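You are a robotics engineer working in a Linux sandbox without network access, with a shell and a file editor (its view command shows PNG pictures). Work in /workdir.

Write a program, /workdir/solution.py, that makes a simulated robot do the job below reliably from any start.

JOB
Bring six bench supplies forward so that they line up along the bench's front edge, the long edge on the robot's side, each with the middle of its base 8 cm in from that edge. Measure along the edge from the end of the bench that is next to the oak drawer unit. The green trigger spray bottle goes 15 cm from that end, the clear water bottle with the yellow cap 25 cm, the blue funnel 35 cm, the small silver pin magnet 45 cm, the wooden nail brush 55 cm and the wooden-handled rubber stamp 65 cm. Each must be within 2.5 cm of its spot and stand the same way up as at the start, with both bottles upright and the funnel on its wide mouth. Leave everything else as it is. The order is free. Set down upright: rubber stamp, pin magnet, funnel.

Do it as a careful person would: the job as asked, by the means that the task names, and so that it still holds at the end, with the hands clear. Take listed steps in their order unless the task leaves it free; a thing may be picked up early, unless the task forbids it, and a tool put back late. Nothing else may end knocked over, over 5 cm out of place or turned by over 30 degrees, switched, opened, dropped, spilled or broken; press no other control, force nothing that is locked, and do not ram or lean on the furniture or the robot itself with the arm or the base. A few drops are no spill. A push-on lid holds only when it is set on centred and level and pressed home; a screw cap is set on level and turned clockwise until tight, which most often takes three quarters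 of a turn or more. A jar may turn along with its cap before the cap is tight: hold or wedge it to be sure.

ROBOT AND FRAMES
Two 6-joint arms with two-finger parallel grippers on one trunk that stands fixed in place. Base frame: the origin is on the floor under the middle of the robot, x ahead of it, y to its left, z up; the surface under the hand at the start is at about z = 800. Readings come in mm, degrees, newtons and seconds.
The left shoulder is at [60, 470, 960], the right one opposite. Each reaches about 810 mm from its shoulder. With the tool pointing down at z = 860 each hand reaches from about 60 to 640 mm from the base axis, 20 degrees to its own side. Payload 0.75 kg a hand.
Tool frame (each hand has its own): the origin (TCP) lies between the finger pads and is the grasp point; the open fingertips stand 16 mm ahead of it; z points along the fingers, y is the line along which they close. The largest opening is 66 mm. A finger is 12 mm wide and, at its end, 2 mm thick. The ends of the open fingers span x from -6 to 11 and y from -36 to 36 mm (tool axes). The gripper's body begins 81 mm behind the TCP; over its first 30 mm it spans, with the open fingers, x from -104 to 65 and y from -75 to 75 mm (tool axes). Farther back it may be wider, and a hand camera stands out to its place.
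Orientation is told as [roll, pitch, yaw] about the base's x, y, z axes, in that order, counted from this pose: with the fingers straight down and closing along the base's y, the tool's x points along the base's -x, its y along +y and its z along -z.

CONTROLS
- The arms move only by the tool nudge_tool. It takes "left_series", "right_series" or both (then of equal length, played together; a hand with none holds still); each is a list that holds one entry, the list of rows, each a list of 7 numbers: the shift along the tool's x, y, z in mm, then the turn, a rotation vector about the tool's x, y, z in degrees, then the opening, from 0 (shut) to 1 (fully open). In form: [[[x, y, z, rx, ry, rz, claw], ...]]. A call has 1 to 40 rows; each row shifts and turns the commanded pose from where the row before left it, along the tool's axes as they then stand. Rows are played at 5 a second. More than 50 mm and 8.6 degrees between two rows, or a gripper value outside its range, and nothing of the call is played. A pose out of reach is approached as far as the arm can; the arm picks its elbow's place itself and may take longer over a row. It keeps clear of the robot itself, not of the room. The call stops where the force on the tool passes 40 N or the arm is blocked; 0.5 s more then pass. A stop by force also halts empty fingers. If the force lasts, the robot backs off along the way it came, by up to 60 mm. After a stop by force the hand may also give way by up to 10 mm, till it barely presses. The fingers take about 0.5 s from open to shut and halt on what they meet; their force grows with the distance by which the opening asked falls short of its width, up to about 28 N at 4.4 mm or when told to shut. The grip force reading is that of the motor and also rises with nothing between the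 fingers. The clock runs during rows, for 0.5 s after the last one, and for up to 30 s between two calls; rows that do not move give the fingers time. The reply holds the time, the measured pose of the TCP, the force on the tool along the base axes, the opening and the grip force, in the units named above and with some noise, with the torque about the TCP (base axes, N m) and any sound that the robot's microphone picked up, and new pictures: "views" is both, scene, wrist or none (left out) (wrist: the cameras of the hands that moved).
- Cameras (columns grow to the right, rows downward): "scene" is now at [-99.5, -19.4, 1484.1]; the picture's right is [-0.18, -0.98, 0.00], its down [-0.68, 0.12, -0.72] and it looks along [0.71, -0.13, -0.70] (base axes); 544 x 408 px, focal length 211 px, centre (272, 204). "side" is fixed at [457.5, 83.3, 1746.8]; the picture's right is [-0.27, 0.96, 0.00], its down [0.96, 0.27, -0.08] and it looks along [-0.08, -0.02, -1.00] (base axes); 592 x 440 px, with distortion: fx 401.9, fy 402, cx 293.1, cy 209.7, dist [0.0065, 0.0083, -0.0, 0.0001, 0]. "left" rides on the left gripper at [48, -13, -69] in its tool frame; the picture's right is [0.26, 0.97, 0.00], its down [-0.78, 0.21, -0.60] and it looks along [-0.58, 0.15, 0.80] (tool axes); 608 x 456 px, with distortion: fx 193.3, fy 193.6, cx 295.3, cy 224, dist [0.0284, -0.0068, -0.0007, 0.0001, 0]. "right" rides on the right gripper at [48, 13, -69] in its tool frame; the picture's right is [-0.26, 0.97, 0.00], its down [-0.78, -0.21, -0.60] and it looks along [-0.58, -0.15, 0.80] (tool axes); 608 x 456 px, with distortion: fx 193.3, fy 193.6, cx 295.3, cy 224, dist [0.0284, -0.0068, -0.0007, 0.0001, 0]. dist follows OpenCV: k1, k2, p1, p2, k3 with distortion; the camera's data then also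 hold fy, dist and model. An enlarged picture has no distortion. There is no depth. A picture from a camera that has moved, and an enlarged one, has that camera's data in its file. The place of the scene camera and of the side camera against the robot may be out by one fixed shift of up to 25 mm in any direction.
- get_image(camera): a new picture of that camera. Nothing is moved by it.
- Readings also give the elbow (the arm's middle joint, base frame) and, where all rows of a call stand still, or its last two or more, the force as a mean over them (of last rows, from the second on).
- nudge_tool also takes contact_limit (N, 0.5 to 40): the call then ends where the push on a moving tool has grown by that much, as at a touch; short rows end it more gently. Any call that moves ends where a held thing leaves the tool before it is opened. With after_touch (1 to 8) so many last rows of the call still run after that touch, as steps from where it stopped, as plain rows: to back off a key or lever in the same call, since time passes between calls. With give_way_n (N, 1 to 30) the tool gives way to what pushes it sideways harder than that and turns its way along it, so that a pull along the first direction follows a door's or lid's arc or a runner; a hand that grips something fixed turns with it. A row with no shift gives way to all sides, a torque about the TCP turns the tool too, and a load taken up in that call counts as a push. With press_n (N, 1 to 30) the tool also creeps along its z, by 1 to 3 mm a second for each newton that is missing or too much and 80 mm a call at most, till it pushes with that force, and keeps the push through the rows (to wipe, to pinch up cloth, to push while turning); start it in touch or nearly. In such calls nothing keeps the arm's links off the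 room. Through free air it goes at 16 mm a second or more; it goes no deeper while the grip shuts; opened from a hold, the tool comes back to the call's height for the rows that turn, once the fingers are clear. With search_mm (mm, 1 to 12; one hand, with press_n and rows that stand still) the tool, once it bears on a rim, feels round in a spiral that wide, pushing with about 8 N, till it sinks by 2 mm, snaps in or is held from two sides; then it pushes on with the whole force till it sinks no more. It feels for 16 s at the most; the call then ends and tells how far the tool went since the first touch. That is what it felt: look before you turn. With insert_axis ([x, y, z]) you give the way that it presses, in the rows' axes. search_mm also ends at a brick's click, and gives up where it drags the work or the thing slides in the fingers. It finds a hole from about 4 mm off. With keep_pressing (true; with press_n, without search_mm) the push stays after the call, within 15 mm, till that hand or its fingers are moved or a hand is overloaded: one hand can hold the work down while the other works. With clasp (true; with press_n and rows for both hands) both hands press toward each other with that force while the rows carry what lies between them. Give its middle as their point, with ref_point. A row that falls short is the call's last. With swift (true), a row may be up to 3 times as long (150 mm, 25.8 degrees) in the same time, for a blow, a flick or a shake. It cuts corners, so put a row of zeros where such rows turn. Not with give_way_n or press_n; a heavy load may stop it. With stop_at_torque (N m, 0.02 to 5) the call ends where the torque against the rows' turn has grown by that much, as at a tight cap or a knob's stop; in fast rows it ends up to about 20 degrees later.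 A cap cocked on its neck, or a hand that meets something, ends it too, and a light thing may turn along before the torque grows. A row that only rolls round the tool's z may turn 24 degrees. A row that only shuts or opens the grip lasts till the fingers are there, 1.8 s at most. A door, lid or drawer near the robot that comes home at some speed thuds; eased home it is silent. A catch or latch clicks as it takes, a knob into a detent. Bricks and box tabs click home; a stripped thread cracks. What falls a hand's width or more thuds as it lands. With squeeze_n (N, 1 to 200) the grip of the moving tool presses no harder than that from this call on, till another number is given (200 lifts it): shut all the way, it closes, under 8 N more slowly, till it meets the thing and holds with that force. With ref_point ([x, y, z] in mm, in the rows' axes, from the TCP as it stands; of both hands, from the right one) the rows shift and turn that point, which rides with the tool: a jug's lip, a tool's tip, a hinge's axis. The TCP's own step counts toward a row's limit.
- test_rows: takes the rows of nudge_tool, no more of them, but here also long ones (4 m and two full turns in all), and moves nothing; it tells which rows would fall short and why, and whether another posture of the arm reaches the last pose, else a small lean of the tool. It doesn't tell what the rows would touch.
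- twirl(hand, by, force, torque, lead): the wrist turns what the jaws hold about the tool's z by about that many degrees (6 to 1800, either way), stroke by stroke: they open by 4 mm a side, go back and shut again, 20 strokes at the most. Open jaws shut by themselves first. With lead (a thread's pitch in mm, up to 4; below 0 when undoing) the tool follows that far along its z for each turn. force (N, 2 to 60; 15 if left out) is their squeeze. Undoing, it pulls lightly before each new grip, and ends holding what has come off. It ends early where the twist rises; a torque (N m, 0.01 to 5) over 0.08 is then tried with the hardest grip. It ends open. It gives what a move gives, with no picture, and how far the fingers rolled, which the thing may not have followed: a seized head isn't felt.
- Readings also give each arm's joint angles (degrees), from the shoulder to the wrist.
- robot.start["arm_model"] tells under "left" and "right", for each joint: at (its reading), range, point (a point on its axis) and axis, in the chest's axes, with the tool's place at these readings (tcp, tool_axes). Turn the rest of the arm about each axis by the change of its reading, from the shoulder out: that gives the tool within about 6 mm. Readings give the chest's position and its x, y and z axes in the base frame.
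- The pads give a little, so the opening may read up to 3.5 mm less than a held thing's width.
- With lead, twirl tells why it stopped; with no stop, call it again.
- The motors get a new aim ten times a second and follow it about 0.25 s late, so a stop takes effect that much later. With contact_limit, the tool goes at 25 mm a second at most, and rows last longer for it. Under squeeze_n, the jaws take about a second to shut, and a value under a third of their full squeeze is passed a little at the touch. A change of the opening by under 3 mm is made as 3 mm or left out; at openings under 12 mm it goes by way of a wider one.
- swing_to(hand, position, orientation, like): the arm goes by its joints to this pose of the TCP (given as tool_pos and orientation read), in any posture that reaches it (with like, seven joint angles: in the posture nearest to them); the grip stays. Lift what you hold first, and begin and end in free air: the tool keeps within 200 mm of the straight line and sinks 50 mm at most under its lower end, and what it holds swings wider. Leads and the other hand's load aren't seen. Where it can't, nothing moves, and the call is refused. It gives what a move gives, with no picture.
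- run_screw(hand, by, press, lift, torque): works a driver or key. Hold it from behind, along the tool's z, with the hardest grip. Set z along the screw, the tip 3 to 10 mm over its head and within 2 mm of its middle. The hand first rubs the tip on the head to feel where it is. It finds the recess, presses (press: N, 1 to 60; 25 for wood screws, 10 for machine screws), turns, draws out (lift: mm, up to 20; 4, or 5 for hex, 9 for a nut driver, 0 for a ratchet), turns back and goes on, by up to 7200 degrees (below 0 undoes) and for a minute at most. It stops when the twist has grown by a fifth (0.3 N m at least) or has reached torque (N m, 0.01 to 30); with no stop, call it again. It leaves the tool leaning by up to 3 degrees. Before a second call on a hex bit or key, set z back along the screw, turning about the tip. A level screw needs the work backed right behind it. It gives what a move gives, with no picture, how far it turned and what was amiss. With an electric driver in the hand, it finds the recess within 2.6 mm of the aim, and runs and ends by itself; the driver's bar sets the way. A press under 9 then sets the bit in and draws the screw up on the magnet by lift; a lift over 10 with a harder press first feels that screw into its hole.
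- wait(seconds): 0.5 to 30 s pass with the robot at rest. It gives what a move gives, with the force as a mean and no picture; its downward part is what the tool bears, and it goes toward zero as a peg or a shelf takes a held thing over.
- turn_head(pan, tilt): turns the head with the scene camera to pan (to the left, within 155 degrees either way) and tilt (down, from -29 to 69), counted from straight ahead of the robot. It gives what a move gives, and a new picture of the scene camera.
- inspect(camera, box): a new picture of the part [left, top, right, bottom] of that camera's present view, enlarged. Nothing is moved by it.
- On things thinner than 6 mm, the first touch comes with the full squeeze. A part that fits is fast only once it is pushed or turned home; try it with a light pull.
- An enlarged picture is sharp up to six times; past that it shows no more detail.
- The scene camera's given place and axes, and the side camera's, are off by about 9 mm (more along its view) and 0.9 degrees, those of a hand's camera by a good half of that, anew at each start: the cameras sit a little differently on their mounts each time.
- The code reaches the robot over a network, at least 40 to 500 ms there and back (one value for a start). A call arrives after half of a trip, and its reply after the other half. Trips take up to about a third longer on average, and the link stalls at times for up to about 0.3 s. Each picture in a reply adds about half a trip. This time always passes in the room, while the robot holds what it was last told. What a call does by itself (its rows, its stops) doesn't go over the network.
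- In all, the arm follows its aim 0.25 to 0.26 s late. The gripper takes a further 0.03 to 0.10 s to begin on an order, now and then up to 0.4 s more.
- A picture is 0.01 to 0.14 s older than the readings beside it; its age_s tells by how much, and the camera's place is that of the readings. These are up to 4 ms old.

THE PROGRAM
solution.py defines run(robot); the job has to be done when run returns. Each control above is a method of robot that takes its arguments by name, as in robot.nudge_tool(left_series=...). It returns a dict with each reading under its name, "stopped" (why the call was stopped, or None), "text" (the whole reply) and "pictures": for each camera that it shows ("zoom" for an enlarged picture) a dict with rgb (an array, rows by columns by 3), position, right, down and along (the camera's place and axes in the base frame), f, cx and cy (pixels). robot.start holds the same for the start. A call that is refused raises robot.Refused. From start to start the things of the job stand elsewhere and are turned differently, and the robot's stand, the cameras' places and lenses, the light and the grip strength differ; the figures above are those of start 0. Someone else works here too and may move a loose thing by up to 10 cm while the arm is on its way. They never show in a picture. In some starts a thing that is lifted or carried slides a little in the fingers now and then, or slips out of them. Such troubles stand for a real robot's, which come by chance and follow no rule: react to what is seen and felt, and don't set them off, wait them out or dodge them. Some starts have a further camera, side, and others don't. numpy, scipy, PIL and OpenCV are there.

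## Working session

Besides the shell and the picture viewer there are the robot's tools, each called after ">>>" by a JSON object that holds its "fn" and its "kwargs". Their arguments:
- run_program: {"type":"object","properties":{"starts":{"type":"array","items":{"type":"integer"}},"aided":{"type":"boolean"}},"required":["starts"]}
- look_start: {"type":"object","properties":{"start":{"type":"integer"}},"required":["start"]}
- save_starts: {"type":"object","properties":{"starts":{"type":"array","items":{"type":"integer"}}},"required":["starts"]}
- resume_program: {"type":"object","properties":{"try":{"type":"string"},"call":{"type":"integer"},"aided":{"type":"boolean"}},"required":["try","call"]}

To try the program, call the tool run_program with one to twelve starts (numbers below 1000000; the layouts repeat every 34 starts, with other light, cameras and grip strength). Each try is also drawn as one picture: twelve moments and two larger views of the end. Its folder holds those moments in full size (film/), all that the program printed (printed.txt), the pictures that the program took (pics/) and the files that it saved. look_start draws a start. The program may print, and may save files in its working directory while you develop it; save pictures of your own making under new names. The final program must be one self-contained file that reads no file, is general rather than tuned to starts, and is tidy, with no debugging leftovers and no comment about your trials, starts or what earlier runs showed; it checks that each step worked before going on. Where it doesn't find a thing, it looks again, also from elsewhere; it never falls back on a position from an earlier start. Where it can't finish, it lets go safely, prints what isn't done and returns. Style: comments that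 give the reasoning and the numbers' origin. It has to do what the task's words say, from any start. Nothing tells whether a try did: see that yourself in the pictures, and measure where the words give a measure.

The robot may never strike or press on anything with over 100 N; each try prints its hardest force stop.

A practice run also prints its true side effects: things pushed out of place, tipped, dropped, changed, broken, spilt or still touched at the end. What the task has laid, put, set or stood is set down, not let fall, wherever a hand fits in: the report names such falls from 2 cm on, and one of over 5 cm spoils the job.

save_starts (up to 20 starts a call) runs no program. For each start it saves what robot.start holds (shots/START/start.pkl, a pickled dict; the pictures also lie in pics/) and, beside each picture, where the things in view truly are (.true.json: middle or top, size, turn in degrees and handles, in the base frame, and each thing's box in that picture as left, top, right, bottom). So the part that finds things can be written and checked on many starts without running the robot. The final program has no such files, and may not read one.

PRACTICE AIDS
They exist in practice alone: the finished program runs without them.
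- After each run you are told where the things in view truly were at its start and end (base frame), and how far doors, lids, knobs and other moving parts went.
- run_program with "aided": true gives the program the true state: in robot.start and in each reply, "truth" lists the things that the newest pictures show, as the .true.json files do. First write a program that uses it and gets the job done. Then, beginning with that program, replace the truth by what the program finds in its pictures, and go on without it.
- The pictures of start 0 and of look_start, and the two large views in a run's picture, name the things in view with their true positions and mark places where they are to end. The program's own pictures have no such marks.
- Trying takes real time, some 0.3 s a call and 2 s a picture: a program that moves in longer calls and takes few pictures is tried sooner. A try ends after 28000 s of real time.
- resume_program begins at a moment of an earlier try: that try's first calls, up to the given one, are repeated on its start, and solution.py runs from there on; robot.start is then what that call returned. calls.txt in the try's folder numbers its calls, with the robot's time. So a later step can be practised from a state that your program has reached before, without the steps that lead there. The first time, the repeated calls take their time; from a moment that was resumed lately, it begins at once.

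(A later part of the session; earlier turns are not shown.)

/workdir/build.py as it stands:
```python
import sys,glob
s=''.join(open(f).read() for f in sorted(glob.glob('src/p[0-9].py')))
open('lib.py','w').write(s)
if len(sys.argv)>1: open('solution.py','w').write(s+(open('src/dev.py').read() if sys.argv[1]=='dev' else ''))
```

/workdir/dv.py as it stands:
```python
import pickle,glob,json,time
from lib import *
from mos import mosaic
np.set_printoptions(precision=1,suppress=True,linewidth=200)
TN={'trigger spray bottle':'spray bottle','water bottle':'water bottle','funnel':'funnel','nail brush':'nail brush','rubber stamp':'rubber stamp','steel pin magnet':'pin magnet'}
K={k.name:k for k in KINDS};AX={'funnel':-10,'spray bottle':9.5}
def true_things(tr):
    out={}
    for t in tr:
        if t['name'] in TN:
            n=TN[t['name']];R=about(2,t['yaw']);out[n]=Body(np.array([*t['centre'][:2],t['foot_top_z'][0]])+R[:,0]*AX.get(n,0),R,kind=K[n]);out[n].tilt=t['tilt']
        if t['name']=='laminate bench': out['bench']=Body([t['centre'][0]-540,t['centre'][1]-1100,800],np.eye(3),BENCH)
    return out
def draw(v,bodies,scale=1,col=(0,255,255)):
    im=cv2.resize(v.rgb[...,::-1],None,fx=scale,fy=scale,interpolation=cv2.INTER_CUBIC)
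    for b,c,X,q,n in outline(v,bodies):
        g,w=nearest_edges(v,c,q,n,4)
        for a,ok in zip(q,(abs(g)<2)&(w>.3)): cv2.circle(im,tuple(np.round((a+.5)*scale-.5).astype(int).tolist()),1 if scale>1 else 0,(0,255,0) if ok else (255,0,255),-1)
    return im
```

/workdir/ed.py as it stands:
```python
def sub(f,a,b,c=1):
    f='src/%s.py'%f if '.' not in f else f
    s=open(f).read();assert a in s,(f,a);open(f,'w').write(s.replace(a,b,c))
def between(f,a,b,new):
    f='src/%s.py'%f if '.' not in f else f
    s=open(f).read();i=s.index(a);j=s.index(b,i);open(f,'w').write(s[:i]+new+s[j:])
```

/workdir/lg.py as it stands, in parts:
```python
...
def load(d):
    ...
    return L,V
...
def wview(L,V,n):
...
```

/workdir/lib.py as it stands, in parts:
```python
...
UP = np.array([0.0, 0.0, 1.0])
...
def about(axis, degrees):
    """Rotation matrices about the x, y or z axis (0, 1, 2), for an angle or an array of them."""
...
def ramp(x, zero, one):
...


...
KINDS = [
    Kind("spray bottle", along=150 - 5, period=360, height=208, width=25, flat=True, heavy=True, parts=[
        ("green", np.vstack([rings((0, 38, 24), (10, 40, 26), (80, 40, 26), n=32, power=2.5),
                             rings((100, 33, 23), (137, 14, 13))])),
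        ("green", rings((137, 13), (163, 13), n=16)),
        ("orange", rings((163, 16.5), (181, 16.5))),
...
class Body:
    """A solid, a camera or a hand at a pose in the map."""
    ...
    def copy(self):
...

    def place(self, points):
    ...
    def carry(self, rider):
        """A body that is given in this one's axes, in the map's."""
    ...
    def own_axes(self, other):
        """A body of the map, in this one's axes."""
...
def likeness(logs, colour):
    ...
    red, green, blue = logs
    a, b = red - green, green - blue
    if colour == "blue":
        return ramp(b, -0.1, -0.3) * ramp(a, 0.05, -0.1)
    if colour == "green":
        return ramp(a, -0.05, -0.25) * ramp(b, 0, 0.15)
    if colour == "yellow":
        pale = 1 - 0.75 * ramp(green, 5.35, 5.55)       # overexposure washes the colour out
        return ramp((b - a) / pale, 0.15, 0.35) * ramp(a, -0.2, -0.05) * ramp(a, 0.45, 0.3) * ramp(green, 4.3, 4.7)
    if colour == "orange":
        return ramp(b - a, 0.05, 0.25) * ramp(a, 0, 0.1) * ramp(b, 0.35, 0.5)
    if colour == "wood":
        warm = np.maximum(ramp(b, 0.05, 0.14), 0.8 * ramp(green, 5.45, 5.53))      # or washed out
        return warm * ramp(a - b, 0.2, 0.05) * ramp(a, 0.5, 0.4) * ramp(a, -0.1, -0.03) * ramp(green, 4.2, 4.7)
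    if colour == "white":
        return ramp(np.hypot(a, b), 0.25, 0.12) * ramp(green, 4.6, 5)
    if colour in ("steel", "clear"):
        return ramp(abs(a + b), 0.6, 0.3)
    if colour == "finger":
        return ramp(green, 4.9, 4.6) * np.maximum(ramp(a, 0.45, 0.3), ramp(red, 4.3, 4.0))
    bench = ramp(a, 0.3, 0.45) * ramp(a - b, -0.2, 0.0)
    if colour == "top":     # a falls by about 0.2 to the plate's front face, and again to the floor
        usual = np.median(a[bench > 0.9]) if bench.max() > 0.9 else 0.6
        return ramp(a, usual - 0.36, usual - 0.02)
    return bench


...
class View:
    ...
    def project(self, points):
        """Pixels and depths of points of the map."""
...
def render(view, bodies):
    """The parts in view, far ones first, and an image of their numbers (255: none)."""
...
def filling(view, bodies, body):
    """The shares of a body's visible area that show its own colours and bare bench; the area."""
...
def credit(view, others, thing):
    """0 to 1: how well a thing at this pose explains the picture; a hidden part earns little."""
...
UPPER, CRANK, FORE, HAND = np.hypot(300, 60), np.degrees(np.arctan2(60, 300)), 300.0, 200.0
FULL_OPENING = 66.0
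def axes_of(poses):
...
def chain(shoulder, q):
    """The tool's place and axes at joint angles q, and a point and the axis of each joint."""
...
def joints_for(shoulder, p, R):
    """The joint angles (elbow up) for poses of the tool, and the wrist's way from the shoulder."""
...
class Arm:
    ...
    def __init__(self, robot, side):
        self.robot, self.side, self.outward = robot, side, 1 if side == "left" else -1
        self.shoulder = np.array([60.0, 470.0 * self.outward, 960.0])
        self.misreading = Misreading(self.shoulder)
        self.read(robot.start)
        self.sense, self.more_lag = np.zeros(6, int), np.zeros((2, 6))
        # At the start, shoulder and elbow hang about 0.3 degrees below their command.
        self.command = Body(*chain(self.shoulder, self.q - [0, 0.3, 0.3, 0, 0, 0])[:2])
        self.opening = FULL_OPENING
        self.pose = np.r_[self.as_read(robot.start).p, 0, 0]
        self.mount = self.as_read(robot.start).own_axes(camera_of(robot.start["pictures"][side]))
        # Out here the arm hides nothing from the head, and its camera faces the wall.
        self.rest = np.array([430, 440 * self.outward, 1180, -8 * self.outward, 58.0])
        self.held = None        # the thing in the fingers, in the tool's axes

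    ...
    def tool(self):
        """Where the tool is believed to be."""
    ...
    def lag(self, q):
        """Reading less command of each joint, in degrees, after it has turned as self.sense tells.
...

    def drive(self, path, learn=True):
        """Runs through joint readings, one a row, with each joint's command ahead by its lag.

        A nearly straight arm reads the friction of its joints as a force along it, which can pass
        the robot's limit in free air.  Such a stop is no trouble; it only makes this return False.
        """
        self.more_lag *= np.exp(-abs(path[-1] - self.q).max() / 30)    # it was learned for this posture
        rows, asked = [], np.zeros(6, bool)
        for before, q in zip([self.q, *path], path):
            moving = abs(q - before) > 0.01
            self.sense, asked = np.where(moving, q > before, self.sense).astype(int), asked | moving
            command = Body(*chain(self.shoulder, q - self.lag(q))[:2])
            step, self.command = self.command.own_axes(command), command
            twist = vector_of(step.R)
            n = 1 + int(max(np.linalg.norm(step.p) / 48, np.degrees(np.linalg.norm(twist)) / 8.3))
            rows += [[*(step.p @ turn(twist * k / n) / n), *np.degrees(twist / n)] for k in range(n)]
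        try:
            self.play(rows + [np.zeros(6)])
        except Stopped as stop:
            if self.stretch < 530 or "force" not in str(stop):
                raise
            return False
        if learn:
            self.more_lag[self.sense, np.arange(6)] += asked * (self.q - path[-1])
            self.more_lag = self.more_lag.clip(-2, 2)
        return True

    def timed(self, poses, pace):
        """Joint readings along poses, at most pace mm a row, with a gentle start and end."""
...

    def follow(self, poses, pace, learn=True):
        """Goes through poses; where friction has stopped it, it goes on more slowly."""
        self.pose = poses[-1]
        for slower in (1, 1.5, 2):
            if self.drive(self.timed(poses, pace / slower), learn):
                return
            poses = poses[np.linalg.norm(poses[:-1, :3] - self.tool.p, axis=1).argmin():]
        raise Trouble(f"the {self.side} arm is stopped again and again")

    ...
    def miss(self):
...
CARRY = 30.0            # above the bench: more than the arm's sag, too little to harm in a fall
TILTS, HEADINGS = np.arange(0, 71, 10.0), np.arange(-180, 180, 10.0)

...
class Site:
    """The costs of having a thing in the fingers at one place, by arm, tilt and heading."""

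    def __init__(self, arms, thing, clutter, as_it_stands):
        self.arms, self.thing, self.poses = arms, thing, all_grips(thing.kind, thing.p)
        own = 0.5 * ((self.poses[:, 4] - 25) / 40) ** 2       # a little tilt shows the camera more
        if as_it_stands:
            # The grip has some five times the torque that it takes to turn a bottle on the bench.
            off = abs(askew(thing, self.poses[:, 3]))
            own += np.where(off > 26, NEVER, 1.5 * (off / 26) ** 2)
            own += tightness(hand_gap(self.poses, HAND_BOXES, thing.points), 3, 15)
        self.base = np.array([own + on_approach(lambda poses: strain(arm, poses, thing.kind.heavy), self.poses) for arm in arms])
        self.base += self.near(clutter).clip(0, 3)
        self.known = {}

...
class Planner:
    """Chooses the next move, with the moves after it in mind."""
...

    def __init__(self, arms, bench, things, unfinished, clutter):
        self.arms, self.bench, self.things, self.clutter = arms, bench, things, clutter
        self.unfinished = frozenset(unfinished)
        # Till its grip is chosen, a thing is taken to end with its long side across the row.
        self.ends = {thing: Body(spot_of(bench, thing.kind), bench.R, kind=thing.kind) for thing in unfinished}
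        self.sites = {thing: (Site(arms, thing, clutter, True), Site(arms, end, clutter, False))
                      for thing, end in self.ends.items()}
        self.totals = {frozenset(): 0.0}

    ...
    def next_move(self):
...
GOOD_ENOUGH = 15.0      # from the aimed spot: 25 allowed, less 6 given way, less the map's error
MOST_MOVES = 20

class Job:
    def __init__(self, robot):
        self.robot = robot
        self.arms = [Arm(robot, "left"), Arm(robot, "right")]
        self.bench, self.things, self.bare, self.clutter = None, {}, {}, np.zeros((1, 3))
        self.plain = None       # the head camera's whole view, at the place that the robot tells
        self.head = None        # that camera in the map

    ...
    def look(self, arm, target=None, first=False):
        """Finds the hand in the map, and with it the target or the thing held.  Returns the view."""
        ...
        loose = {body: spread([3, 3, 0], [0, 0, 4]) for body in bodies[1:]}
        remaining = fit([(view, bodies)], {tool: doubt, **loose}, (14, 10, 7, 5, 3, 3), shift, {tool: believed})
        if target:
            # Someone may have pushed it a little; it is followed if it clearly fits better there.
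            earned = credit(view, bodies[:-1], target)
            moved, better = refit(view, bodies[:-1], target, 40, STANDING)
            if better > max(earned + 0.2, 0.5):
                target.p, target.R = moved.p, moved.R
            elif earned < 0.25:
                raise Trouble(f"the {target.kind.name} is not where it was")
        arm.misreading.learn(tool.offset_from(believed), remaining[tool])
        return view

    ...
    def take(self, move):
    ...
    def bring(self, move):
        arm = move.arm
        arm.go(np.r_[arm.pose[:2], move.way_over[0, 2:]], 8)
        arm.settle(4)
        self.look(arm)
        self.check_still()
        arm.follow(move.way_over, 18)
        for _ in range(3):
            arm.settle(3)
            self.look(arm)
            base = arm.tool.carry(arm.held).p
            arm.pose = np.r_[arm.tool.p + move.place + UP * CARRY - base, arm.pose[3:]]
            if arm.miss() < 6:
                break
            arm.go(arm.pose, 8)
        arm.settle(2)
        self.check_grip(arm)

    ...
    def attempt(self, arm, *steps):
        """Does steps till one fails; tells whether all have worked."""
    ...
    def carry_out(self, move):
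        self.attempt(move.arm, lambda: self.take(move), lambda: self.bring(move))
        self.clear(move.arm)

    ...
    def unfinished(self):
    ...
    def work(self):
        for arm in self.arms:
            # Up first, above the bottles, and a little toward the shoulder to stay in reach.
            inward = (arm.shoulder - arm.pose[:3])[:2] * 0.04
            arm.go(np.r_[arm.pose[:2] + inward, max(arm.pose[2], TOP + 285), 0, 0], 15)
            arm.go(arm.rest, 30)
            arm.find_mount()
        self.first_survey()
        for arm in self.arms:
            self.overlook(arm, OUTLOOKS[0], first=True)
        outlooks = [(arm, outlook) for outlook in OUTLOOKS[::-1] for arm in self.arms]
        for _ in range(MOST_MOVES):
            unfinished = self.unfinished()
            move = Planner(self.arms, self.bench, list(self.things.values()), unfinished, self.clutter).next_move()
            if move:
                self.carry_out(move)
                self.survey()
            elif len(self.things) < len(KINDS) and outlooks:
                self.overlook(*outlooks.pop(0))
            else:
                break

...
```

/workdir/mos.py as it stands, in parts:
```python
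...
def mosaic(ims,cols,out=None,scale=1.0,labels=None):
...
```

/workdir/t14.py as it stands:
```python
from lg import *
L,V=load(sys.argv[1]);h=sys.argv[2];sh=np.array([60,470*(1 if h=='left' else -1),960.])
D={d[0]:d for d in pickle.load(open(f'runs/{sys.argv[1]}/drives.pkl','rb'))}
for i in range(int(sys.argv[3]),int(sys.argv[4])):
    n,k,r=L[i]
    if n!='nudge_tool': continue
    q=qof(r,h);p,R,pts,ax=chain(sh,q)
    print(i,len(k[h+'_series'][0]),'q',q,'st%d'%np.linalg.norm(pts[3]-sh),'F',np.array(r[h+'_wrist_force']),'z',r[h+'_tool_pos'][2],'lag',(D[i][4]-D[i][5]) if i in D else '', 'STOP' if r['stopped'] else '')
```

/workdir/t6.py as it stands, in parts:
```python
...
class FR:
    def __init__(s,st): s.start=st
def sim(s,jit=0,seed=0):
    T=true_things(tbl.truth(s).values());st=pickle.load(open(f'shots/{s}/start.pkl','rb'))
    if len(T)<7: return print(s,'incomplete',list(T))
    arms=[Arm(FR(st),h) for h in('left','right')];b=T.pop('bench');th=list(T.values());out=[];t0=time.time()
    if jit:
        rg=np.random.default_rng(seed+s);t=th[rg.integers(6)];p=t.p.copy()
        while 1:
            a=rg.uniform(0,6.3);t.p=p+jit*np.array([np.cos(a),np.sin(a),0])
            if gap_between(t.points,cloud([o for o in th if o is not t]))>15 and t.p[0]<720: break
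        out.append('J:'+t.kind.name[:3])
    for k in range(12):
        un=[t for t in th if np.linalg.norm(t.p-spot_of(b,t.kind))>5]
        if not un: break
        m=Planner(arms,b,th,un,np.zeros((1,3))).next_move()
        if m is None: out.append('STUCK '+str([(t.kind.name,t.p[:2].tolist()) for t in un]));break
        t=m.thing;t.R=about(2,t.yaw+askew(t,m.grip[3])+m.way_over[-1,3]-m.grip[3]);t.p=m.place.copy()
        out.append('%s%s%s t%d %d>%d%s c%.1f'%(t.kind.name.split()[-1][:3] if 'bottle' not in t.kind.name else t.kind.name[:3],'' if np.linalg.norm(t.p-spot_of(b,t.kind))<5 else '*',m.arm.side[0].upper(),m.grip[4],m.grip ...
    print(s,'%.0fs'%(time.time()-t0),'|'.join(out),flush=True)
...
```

View /workdir/v/a.png

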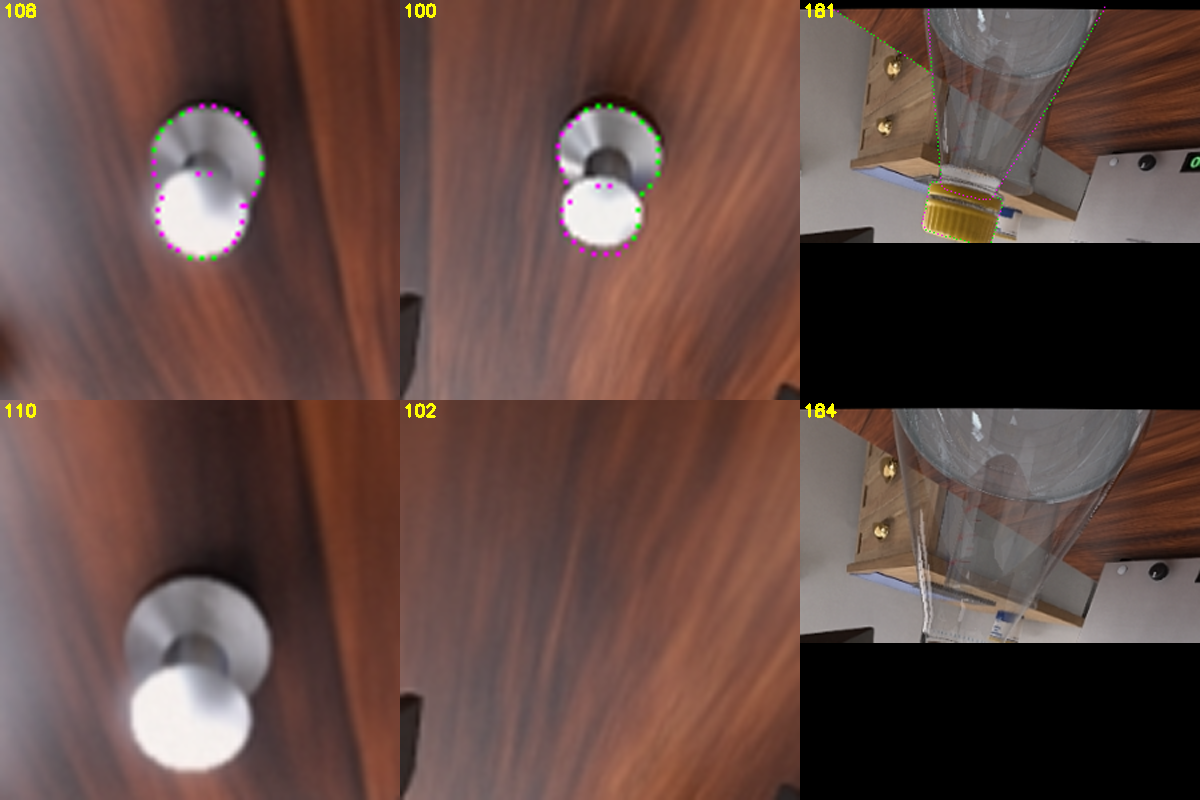

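```bash
cd /workdir && python3 mv.py 011; grep -h survey runs/011_start618/dev.txt | sed -n '3,4p' | sed 's/.*pin m/pin m/'; grep -h survey runs/011_start113/dev.txt | sed -n '5,6p' | sed 's/.*pin m/pin m/'; python3 - <<'E'
from ed import *
sub('p1','''    if colour in ("steel", "clear"):
        return ramp(abs(a + b), 0.6, 0.3)
''','''    if colour == "steel":
        return ramp(abs(a + b), 0.6, 0.15)      # greyer still than the sheen on the bench
    if colour == "clear":
        return ramp(abs(a + b), 0.6, 0.3)
''')
E
python3 build.py; cat > t21.py <<'E'
from lg import *
import re,collections
def looks(pat):
    for f in sorted(glob.glob(f'runs/{pat}*/dev.txt')):
        d=f.split('/')[1];L,V=load(d);k=None
        for l in open(f):
            if l.startswith('MOVE'): k=' '.join(l.split()[2:4]);k='funnel' if 'funnel' in k else k
            m=re.match(r'  look@(\d+)',l)
            if m: yield d,L,V,int(m[1]),k,('target' if 'target' in l else 'held' if 'held' in l else '')
def rview(L,V,n):
    v,B,F=wview(L,V,n);v.riders=[v.carrier.own_axes(f) for f in F];return v,B
if __name__=='__main__':
  S=collections.defaultdict(list)
  for d,L,V,n,k,w in looks('01'):
    if not w: continue
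    v,B=rview(L,V,n);t=[b for b in B if b.kind is K[k]][-1];o=[b for b in B if b is not t]
    dist=np.linalg.norm(v.carrier.p-t.p-UP*t.kind.height);f=filling(v,B,t)
    S[k,w if w=='held' else 'far' if dist>55 else 'mid' if dist>18 else 'at'].append((credit(v,o,t),f[0],f[1],f[2],d,n))
  for key,x in sorted(S.items()):
    a=np.array([r[:4] for r in x]);print(key,len(x),'credit',(100*np.percentile(a[:,0],[0,10,50])).astype(int),'own',(100*np.percentile(a[:,1],[0,10,50])).astype(int),'bare',(100*np.percentile(a[:,2],[100,90])).astype(int),'area',int(a[:,3].min()),x[a[:,1].argmin()][4:])
E
python3 t21.py
```

```text
pin m [231 595] e[-2 -1] clutter 331
pin m [160 563] e[-1  0] clutter 331
pin m [358 590] e[-2 -1] clutter 371
pin m [279 552] e[-1 -1] clutter 373
('funnel', 'at') 13 credit [57 62 76] own [83 85 90] bare [0 0] area 29004 ('011_start720', 160)
('funnel', 'far') 13 credit [76 79 86] own [84 85 90] bare [0 0] area 11646 ('011_start720', 156)
('funnel', 'held') 27 credit [50 60 75] own [82 84 90] bare [0 0] area 28545 ('011_start720', 168)
('funnel', 'mid') 13 credit [71 73 86] own [85 87 89] bare [0 0] area 18894 ('011_start720', 158)
('nail brush', 'at') 13 credit [31 45 76] own [70 76 92] bare [23 13] area 9950 ('011_start113', 136)
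('nail brush', 'far') 13 credit [68 88 96] own [75 82 94] bare [9 7] area 4494 ('011_start113', 132)
('nail brush', 'held') 27 credit [29 56 79] own [67 85 96] bare [33 12] area 8884 ('011_start720', 309)
('nail brush', 'mid') 13 credit [66 84 91] own [80 87 92] bare [15 10] area 7246 ('011_start113', 134)
('pin magnet', 'at') 13 credit [45 50 62] own [83 85 92] bare [8 8] area 1292 ('011_start720', 122)
('pin magnet', 'far') 32 credit [52 57 61] own [93 95 99] bare [1 0] area 564 ('011_start720', 116)
('pin magnet', 'held') 28 credit [48 56 64] own [86 91 95] bare [5 3] area 1049 ('011_start720', 126)
('pin magnet', 'mid') 13 credit [61 64 75] own [89 91 97] bare [4 4] area 886 ('011_start720', 119)
('rubber stamp', 'at') 14 credit [61 65 71] own [62 66 84] bare [27 19] area 8801 ('011_start416', 211)
('rubber stamp', 'far') 13 credit [76 77 84] own [84 85 89] bare [18 12] area 3128 ('011_start416', 206)
('rubber stamp', 'held') 27 credit [60 63 78] own [60 63 80] bare [24 19] area 8395 ('011_start214', 83)
('rubber stamp', 'mid') 13 credit [69 73 78] own [73 74 86] bare [20 15] area 5457 ('011_start416', 209)
('spray bottle', 'at') 14 credit [39 44 50] own [83 87 90] bare [0 0] area 19365 ('011_start113', 70)
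('spray bottle', 'far') 14 credit [56 62 69] own [81 82 87] bare [0 0] area 7740 ('011_start416', 35)
('spray bottle', 'held') 29 credit [39 46 57] own [74 82 88] bare [0 0] area 16485 ('011_start113', 81)
('spray bottle', 'mid') 14 credit [55 58 68] own [86 87 90] bare [0 0] area 11888 ('011_start113', 68)
('water bottle', 'at') 16 credit [33 37 58] own [48 52 65] bare [0 0] area 2793 ('011_start720', 352)
('water bottle', 'far') 31 credit [53 59 63] own [88 92 94] bare [0 0] area 1037 ('011_start618', 179)
('water bottle', 'held') 33 credit [ 0 17 44] own [ 3 28 51] bare [0 0] area 1972 ('010_start11', 135)
('water bottle', 'mid') 31 credit [51 54 59] own [64 67 80] bare [0 0] area 1638 ('011_start618', 181)
```

```bash
cd /workdir && cat > t22.py <<'E'
from t21 import *
ims=[];lab=[];seen=set()
for d,L,V,n,k,w in looks('01'):
    if k!='water bottle' or w!='held' or d in seen: continue
    seen.add(d);v,B=rview(L,V,n);t=B[-1];dr,l=render(v,B);m=np.isin(l,[i for i,x in enumerate(dr) if x[1] is t and x[2]=='yellow']);m=cv2.erode(m.astype(np.uint8),np.ones((3,3)))>0
    a=(v.logs[0]-v.logs[1])[m];b=(v.logs[1]-v.logs[2])[m];g=v.logs[1][m]
    print(d,n,*[(100*np.percentile(x,[15,50,85])).astype(int) for x in(a,b,g)],'own %.2f'%filling(v,B,t)[0])
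    if len(ims)<6: q=v.project(t.place(UP*200))[0].astype(int);ims.append(cv2.resize(draw(v,B)[q[1]-100:q[1]+70,q[0]-100:q[0]+100],None,fx=2,fy=2));lab.append(d)
mosaic(ims,3,'v/a.png',1,lab)
E
python3 t22.py
```

```text
010_start11 129 [19 24 26] [ 46  84 121] [434 469 486] own 0.55
010_start12 95 [13 22 26] [ 52 105 130] [452 475 524] own 0.76
010_start4 49 [24 32 34] [ 48 102 117] [441 457 483] own 0.39
010_start6 233 [21 30 33] [ 38  92 126] [400 430 444] own 0.08
010_start7 52 [15 23 26] [ 37 102 140] [453 487 504] own 0.66
010_start9 123 [16 25 28] [32 79 99] [436 448 468] own 0.29
011_start113 107 [25 32 35] [ 71 118 150] [447 484 505] own 0.59
011_start214 46 [15 19 21] [ 53 108 140] [491 508 523] own 0.89
011_start315 147 [17 28 32] [ 38  93 120] [435 448 479] own 0.33
011_start416 141 [21 30 33] [ 48 110 134] [430 445 466] own 0.30
011_start517 43 [14 22 25] [ 35 107 140] [475 504 516] own 0.74
011_start720 201 [24 33 37] [ 52 105 127] [455 469 489] own 0.51
011_start821 46 [24 29 31] [ 57  89 118] [442 466 479] own 0.57
```

View /workdir/v/a.png

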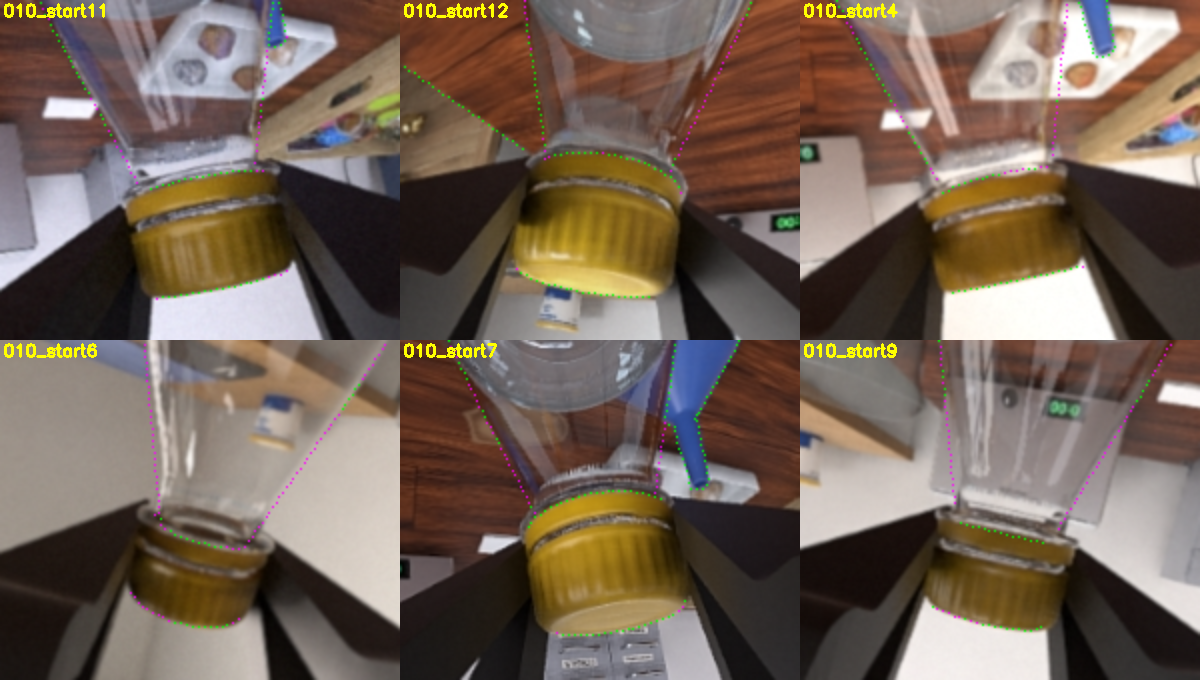

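```bash
cd /workdir && python3 - <<'E'
from ed import *
sub('p1','ramp(a, 0.45, 0.3) * ramp(green, 4.3, 4.7)','ramp(a, 0.5, 0.35) * ramp(green, 3.6, 4.0)')
sub('p4','''            elif earned < 0.25:
''','''            elif earned < 0.1 or (earned < 0.3 and filling(view, bodies, target)[0] < 0.5):
''')
E
python3 build.py; grep -E 'MOVE|!!' runs/011_start720/dev.txt runs/011_start821/dev.txt -h | sed 's/  */ /g; s/\[ /[/g; s/(.* hand.*//; s/stopped in//' | awk '/^MOVE/{printf "\n%s",$0; next}{printf " %s r%s",$3,$5}' | grep ' r[0-9]'; python3 t14.py 011_start720 left 196 222 | sed 's/  */ /g; s/\[ /[/g'
```

```text
MOVE@186 t280 water bottle left [642.5 49.7 1007. -40. 50. ] -> [419.6 -57. 1037. -40. 50. ] cost 10.1 204 r3 205 r3 206 r3 210 r4 211 r3 212 r4 216 r5 217 r4 218 r3 224 r3 225 r3 226 r4
MOVE@238 t356 water bottle left [634.4 61.2 1007. -40. 50. ] -> [419.6 -57. 1037. -40. 50. ] cost 9.6 256 r13 257 r3 258 r3 259 r3 264 r3 265 r4 267 r5 268 r4 269 r3 272 r4
MOVE@159 t245 spray bottle right [605.1 -182. 1008. 70. 50. ] -> [335.2 -220.5 1038. 10. 50. ] cost 4.1 176 r4 177 r3 178 r3 180 r3 181 r5 182 r4
196 1 q [-36.4 44.5 44.6 -4.3 40.3 6.3] st580 F [-23.6 17.7 -6.2] z 1010.5 lag 
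197 3 q [-36.4 44.7 44.3 -4.2 39.7 6.2] st581 F [-7. 4.5 0.8] z 1012.1 lag [0.2 0.1 0.3 -0.4 0.5 0.3] 
198 3 q [-36.5 44.7 44.3 -4.2 39.6 6.2] st581 F [-6. 5.8 2. ] z 1011.9 lag 
199 8 q [-36.5 45.7 38.2 -3.7 45.7 5.6] st589 F [-30. 22.4 -12.4] z 1031.4 lag [0.2 0.4 1.7 -0.5 -0.2 0.4] 
200 3 q [-36.5 45.7 36.5 -3.6 46.9 5.5] st591 F [18. -14.2 -4.8] z 1042.1 lag [0.1 3.6 1. -0.4 0.4 0.4] 
201 1 q [-36.5 45.6 36.5 -3.6 46.9 5.5] st591 F [17.6 -12.8 -4.8] z 1042.5 lag 
204 40 q [-36.3 45.5 37.9 -4. 46.7 5.9] st589 F [-25.6 19.4 -13.3] z 1033.3 lag STOP
205 40 q [-36.2 45.6 39.6 -4.3 45.8 6.2] st587 F [-26.4 20. -12.7] z 1022.3 lag STOP
206 40 q [-36.1 45.6 40.2 -4.5 45.5 6.5] st586 F [10.3 -6.6 2.9] z 1017.8 lag STOP
207 6 q [-36.4 45.5 39.2 -3.7 46.1 5.9] st588 F [-26.1 19.5 -11.7] z 1024.9 lag [-0.1 -0.1 0.5 0.2 0.1 -0.3] 
208 3 q [-36.4 45.6 39.2 -4.1 46.4 6. ] st588 F [-16.7 10. -6.8] z 1024.1 lag [-0.2 -0.2 -0.3 -0.2 0.3 -0. ] 
209 3 q [-36.2 45.8 39.2 -4.4 46.4 6.3] st588 F [8.4 -6.1 4.4] z 1020.9 lag [-0.1 -0. -0.7 -0.4 0.8 0. ] 
210 8 q [-36.2 45.8 40. -4.5 45.6 6.3] st587 F [-7.1 4.6 -3.8] z 1016.5 lag STOP
211 7 q [-36.1 45.8 40.7 -4.6 45.2 6.4] st586 F [-6.9 4.7 -3.6] z 1012.6 lag STOP
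212 6 q [-36.1 45.4 41.5 -4.6 44.6 6.4] st585 F [-14.2 9.2 -5.7] z 1012.6 lag STOP
213 5 q [-36.2 45.6 39.1 -3.8 46.7 6.1] st588 F [-30.5 22.1 -11.9] z 1023.2 lag [0. -0. 0.1 0.1 0.5 -0.2] 
214 3 q [-36.2 45.8 39.8 -3.8 46. 6.1] st587 F [8.5 -6.3 3.3] z 1017.5 lag [0.1 0.1 -0.2 -0.1 0.4 0.1] 
215 3 q [-36.3 45.7 39.6 -4.1 46.2 6.4] st587 F [15.5 -11.8 -9.3] z 1019.2 lag [0. 3.5 0.3 0.1 0.5 -0. ] 
216 8 q [-36.3 45.7 40.2 -4. 45.8 6.4] st586 F [-0.9 -0.4 -0.8] z 1016.3 lag STOP
217 7 q [-36.3 45.7 40.8 -3.9 45.1 6.4] st585 F [-3.4 2. -2.2] z 1012.5 lag STOP
218 6 q [-36.3 45. 42.2 -3.9 44.4 6.5] st584 F [10.4 -9.1 4.1] z 1012.7 lag STOP
219 5 q [-36.3 44.9 41.3 -3.7 45.3 6.3] st585 F [-26.9 19.4 -12.2] z 1018.4 lag [-0. -0.2 1.2 0.2 -0.4 -0.1] 
220 3 q [-36.3 44.9 40.5 -3.7 45.9 6.2] st586 F [-28.8 21.2 -12.3] z 1023.1 lag [0.1 -0.4 1.2 0.1 -0.5 0. ] 
221 3 q [-36.3 45.1 40.1 -3.6 46.4 6.1] st586 F [-11.6 9.3 -5.6] z 1023.0 lag [-0. -0.3 0.7 0.5 0.1 -0.4] 
```

```bash
cd /workdir && python3 - <<'E'
from ed import *
between('p2','    def drive(self','        rows, asked = []','''    def in_turns(self, path):
        """The same way, with shoulder and elbow taking turns where the arm is nearly straight.

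        There the friction of each reads as up to 30 N along the arm.  When they turn against each
        other the two add up and the robot stops in free air; when they turn alike they cancel.
        So the hand first rises by up to 15 mm on both joints, and then sinks back to its way.
        """
        steps = []
        for before, q in zip([self.q, *path], path):
            shoulder, elbow = (q - before)[1:3]
            stretch = np.linalg.norm(chain(self.shoulder, before)[2][3] - self.shoulder)
            if shoulder * elbow >= 0 or stretch < self.stiff_from + 30 * (elbow < 0):      # the weight helps outward
                steps.append(q)
                continue
            ends = np.linspace(before, q, 2 + int(abs(shoulder) / 1.2))
            for a, b in zip(ends, ends[1:]):
                risen = (a + b) / 2
                R = chain(self.shoulder, risen)[1]
                risen[1:3] = np.minimum(a, b)[1:3] - [0.1, 0.3]
                wrist = chain(self.shoulder, risen)[2][3]
                steps += [joints_for(self.shoulder, wrist + HAND * R[:, 2], R)[0]] * 2 + [b] * 2
        return steps

    def drive(self, path, learn=True):
        """Runs through joint readings, one a row, with each joint's command ahead by its lag.

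        Returns False if friction has stopped the stretched arm; it is then more careful next time.
        """
        self.more_lag *= np.exp(-abs(path[-1] - self.q).max() / 30)    # it was learned for this posture
        path = self.in_turns(path)
''')
sub('p2','''            if self.stretch < 530 or "force" not in str(stop):
                raise
            return False
''','''            if self.stretch < 500 or "force" not in str(stop):
                raise
            self.stiff_from = min(self.stiff_from, self.stretch) - 20
            return False
''')
sub('p2','''        self.opening = FULL_OPENING
''','''        self.opening = FULL_OPENING
        self.stiff_from = 550.0     # the stretch at which the friction may read as the robot's 40 N
''')
between('p2','    def follow(self','            poses = poses[np','''    def follow(self, poses, pace, learn=True):
        """Goes through poses; where friction has stopped it, it goes on from there."""
        self.pose = poses[-1]
        for _ in range(3):
            if self.drive(self.timed(poses, pace), learn):
                return
''')
sub('p3','np.arange(0, 71, 10.0)','np.arange(0, 81, 10.0)')
sub('p3','''    def __init__(self, arms, thing, clutter, as_it_stands):
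''','''    def __init__(self, arms, thing, clutter, as_it_stands, failed=()):
''')
sub('p3','''        self.base = np.array([own''','''        for grip in failed:     # what has not worked from one side is tried from another
            apart = np.hypot(np.linalg.norm(self.poses - grip, axis=1), 0)
            own += 2 * np.exp(-(apart / 25) ** 2)
        self.base = np.array([own''')
sub('p3','''            apart = np.hypot(np.linalg.norm(self.poses - grip, axis=1), 0)
            own += 2 * np.exp(-(apart / 25) ** 2)
''','''            own += 2 * np.exp(-((self.poses - grip) ** 2).sum(1) / 25 ** 2)
''')
sub('p3','def __init__(self, arms, bench, things, unfinished, clutter):','def __init__(self, arms, bench, things, unfinished, clutter, failures):')
sub('p3','(Site(arms, thing, clutter, True), Site','(Site(arms, thing, clutter, True, failures[thing.kind]), Site')
sub('p4','''        self.plain = None  ''','''        self.failures = {kind: [] for kind in KINDS}        # the grips of moves that were given up
        self.plain = None  ''')
sub('p4','''        self.attempt(move.arm, lambda: self.take(move), lambda: self.bring(move))
''','''        if not self.attempt(move.arm, lambda: self.take(move), lambda: self.bring(move)):
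            self.failures[move.thing.kind].append(move.grip)
''')
sub('p4','''            unfinished = self.unfinished()
            move = Planner(self.arms, self.bench, list(self.things.values()), unfinished, self.clutter).next_move()
''','''            wanted = [thing for thing in self.unfinished() if len(self.failures[thing.kind]) < MOST_FAILURES]
            move = Planner(self.arms, self.bench, list(self.things.values()), wanted, self.clutter, self.failures).next_move()
''')
sub('p4','MOST_MOVES = 20','MOST_MOVES, MOST_FAILURES = 25, 6       # in all, and for one thing')
sub('p4','''            base = arm.tool.carry(arm.held).p
            arm.pose = np.r_[arm.tool.p + move.place + UP * CARRY - base, arm.pose[3:]]
            if arm.miss() < 6:
                break
''','''            # A thing that has swung in the fingers is tilted back, unless that is within the fit's noise.
            swung = np.degrees(np.arcsin(arm.tool.carry(arm.held).R[:, 2] @ about(2, arm.pose[3])[:, 0]))
            arm.pose[4] += swung * (abs(swung) > 4)
            arm.pose[:3] = move.place + UP * CARRY - axes_of(arm.pose) @ arm.held.p
            if arm.miss() < 6 and abs(swung) <= 4:
                break
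''')
sub('p2','''        self.pose = poses[-1]
        for _ in range(3):''','''        self.pose = poses[-1].copy()
        for _ in range(3):''')
sub('t6.py','np.zeros((1,3))).next_move()','np.zeros((1,3)),{k:[] for k in KINDS}).next_move()')
E
python3 build.py dev && python3 - <<'E'
from dv import *
# sign check of the tilt correction: a thing leaning forward (toward the heading) by 8 degrees
pose=np.array([400,0,900,30,40.]);tool=Body(pose[:3],axes_of(pose));th=Body([400,0,830],about(2,30)@about(1,8));held=tool.own_axes(th)
sw=np.degrees(np.arcsin(th.R[:,2]@about(2,pose[3])[:,0]));pose[4]+=sw;print(sw,Body(pose[:3],axes_of(pose)).carry(held).lean)
E
python3 t6.py 5 7
```

```text
8.0 0.0
5 6s watR t50 40>20 c2.0|staL t20 -70>-70 c0.6|sprR t50 70>20 c4.2|magL t10 0>0 c2.6|funL t40 -40>-90 c2.3|bruL t10 70>50 c3.0
6 10s sprR t40 80>30 c1.2|magL t20 10>10 c0.7|staL t20 -60>-60 c0.5|funL t70 -60>-130 c5.3|watL t70 -60>-90 c9.1|bruL t40 -70>10 c5.6
```

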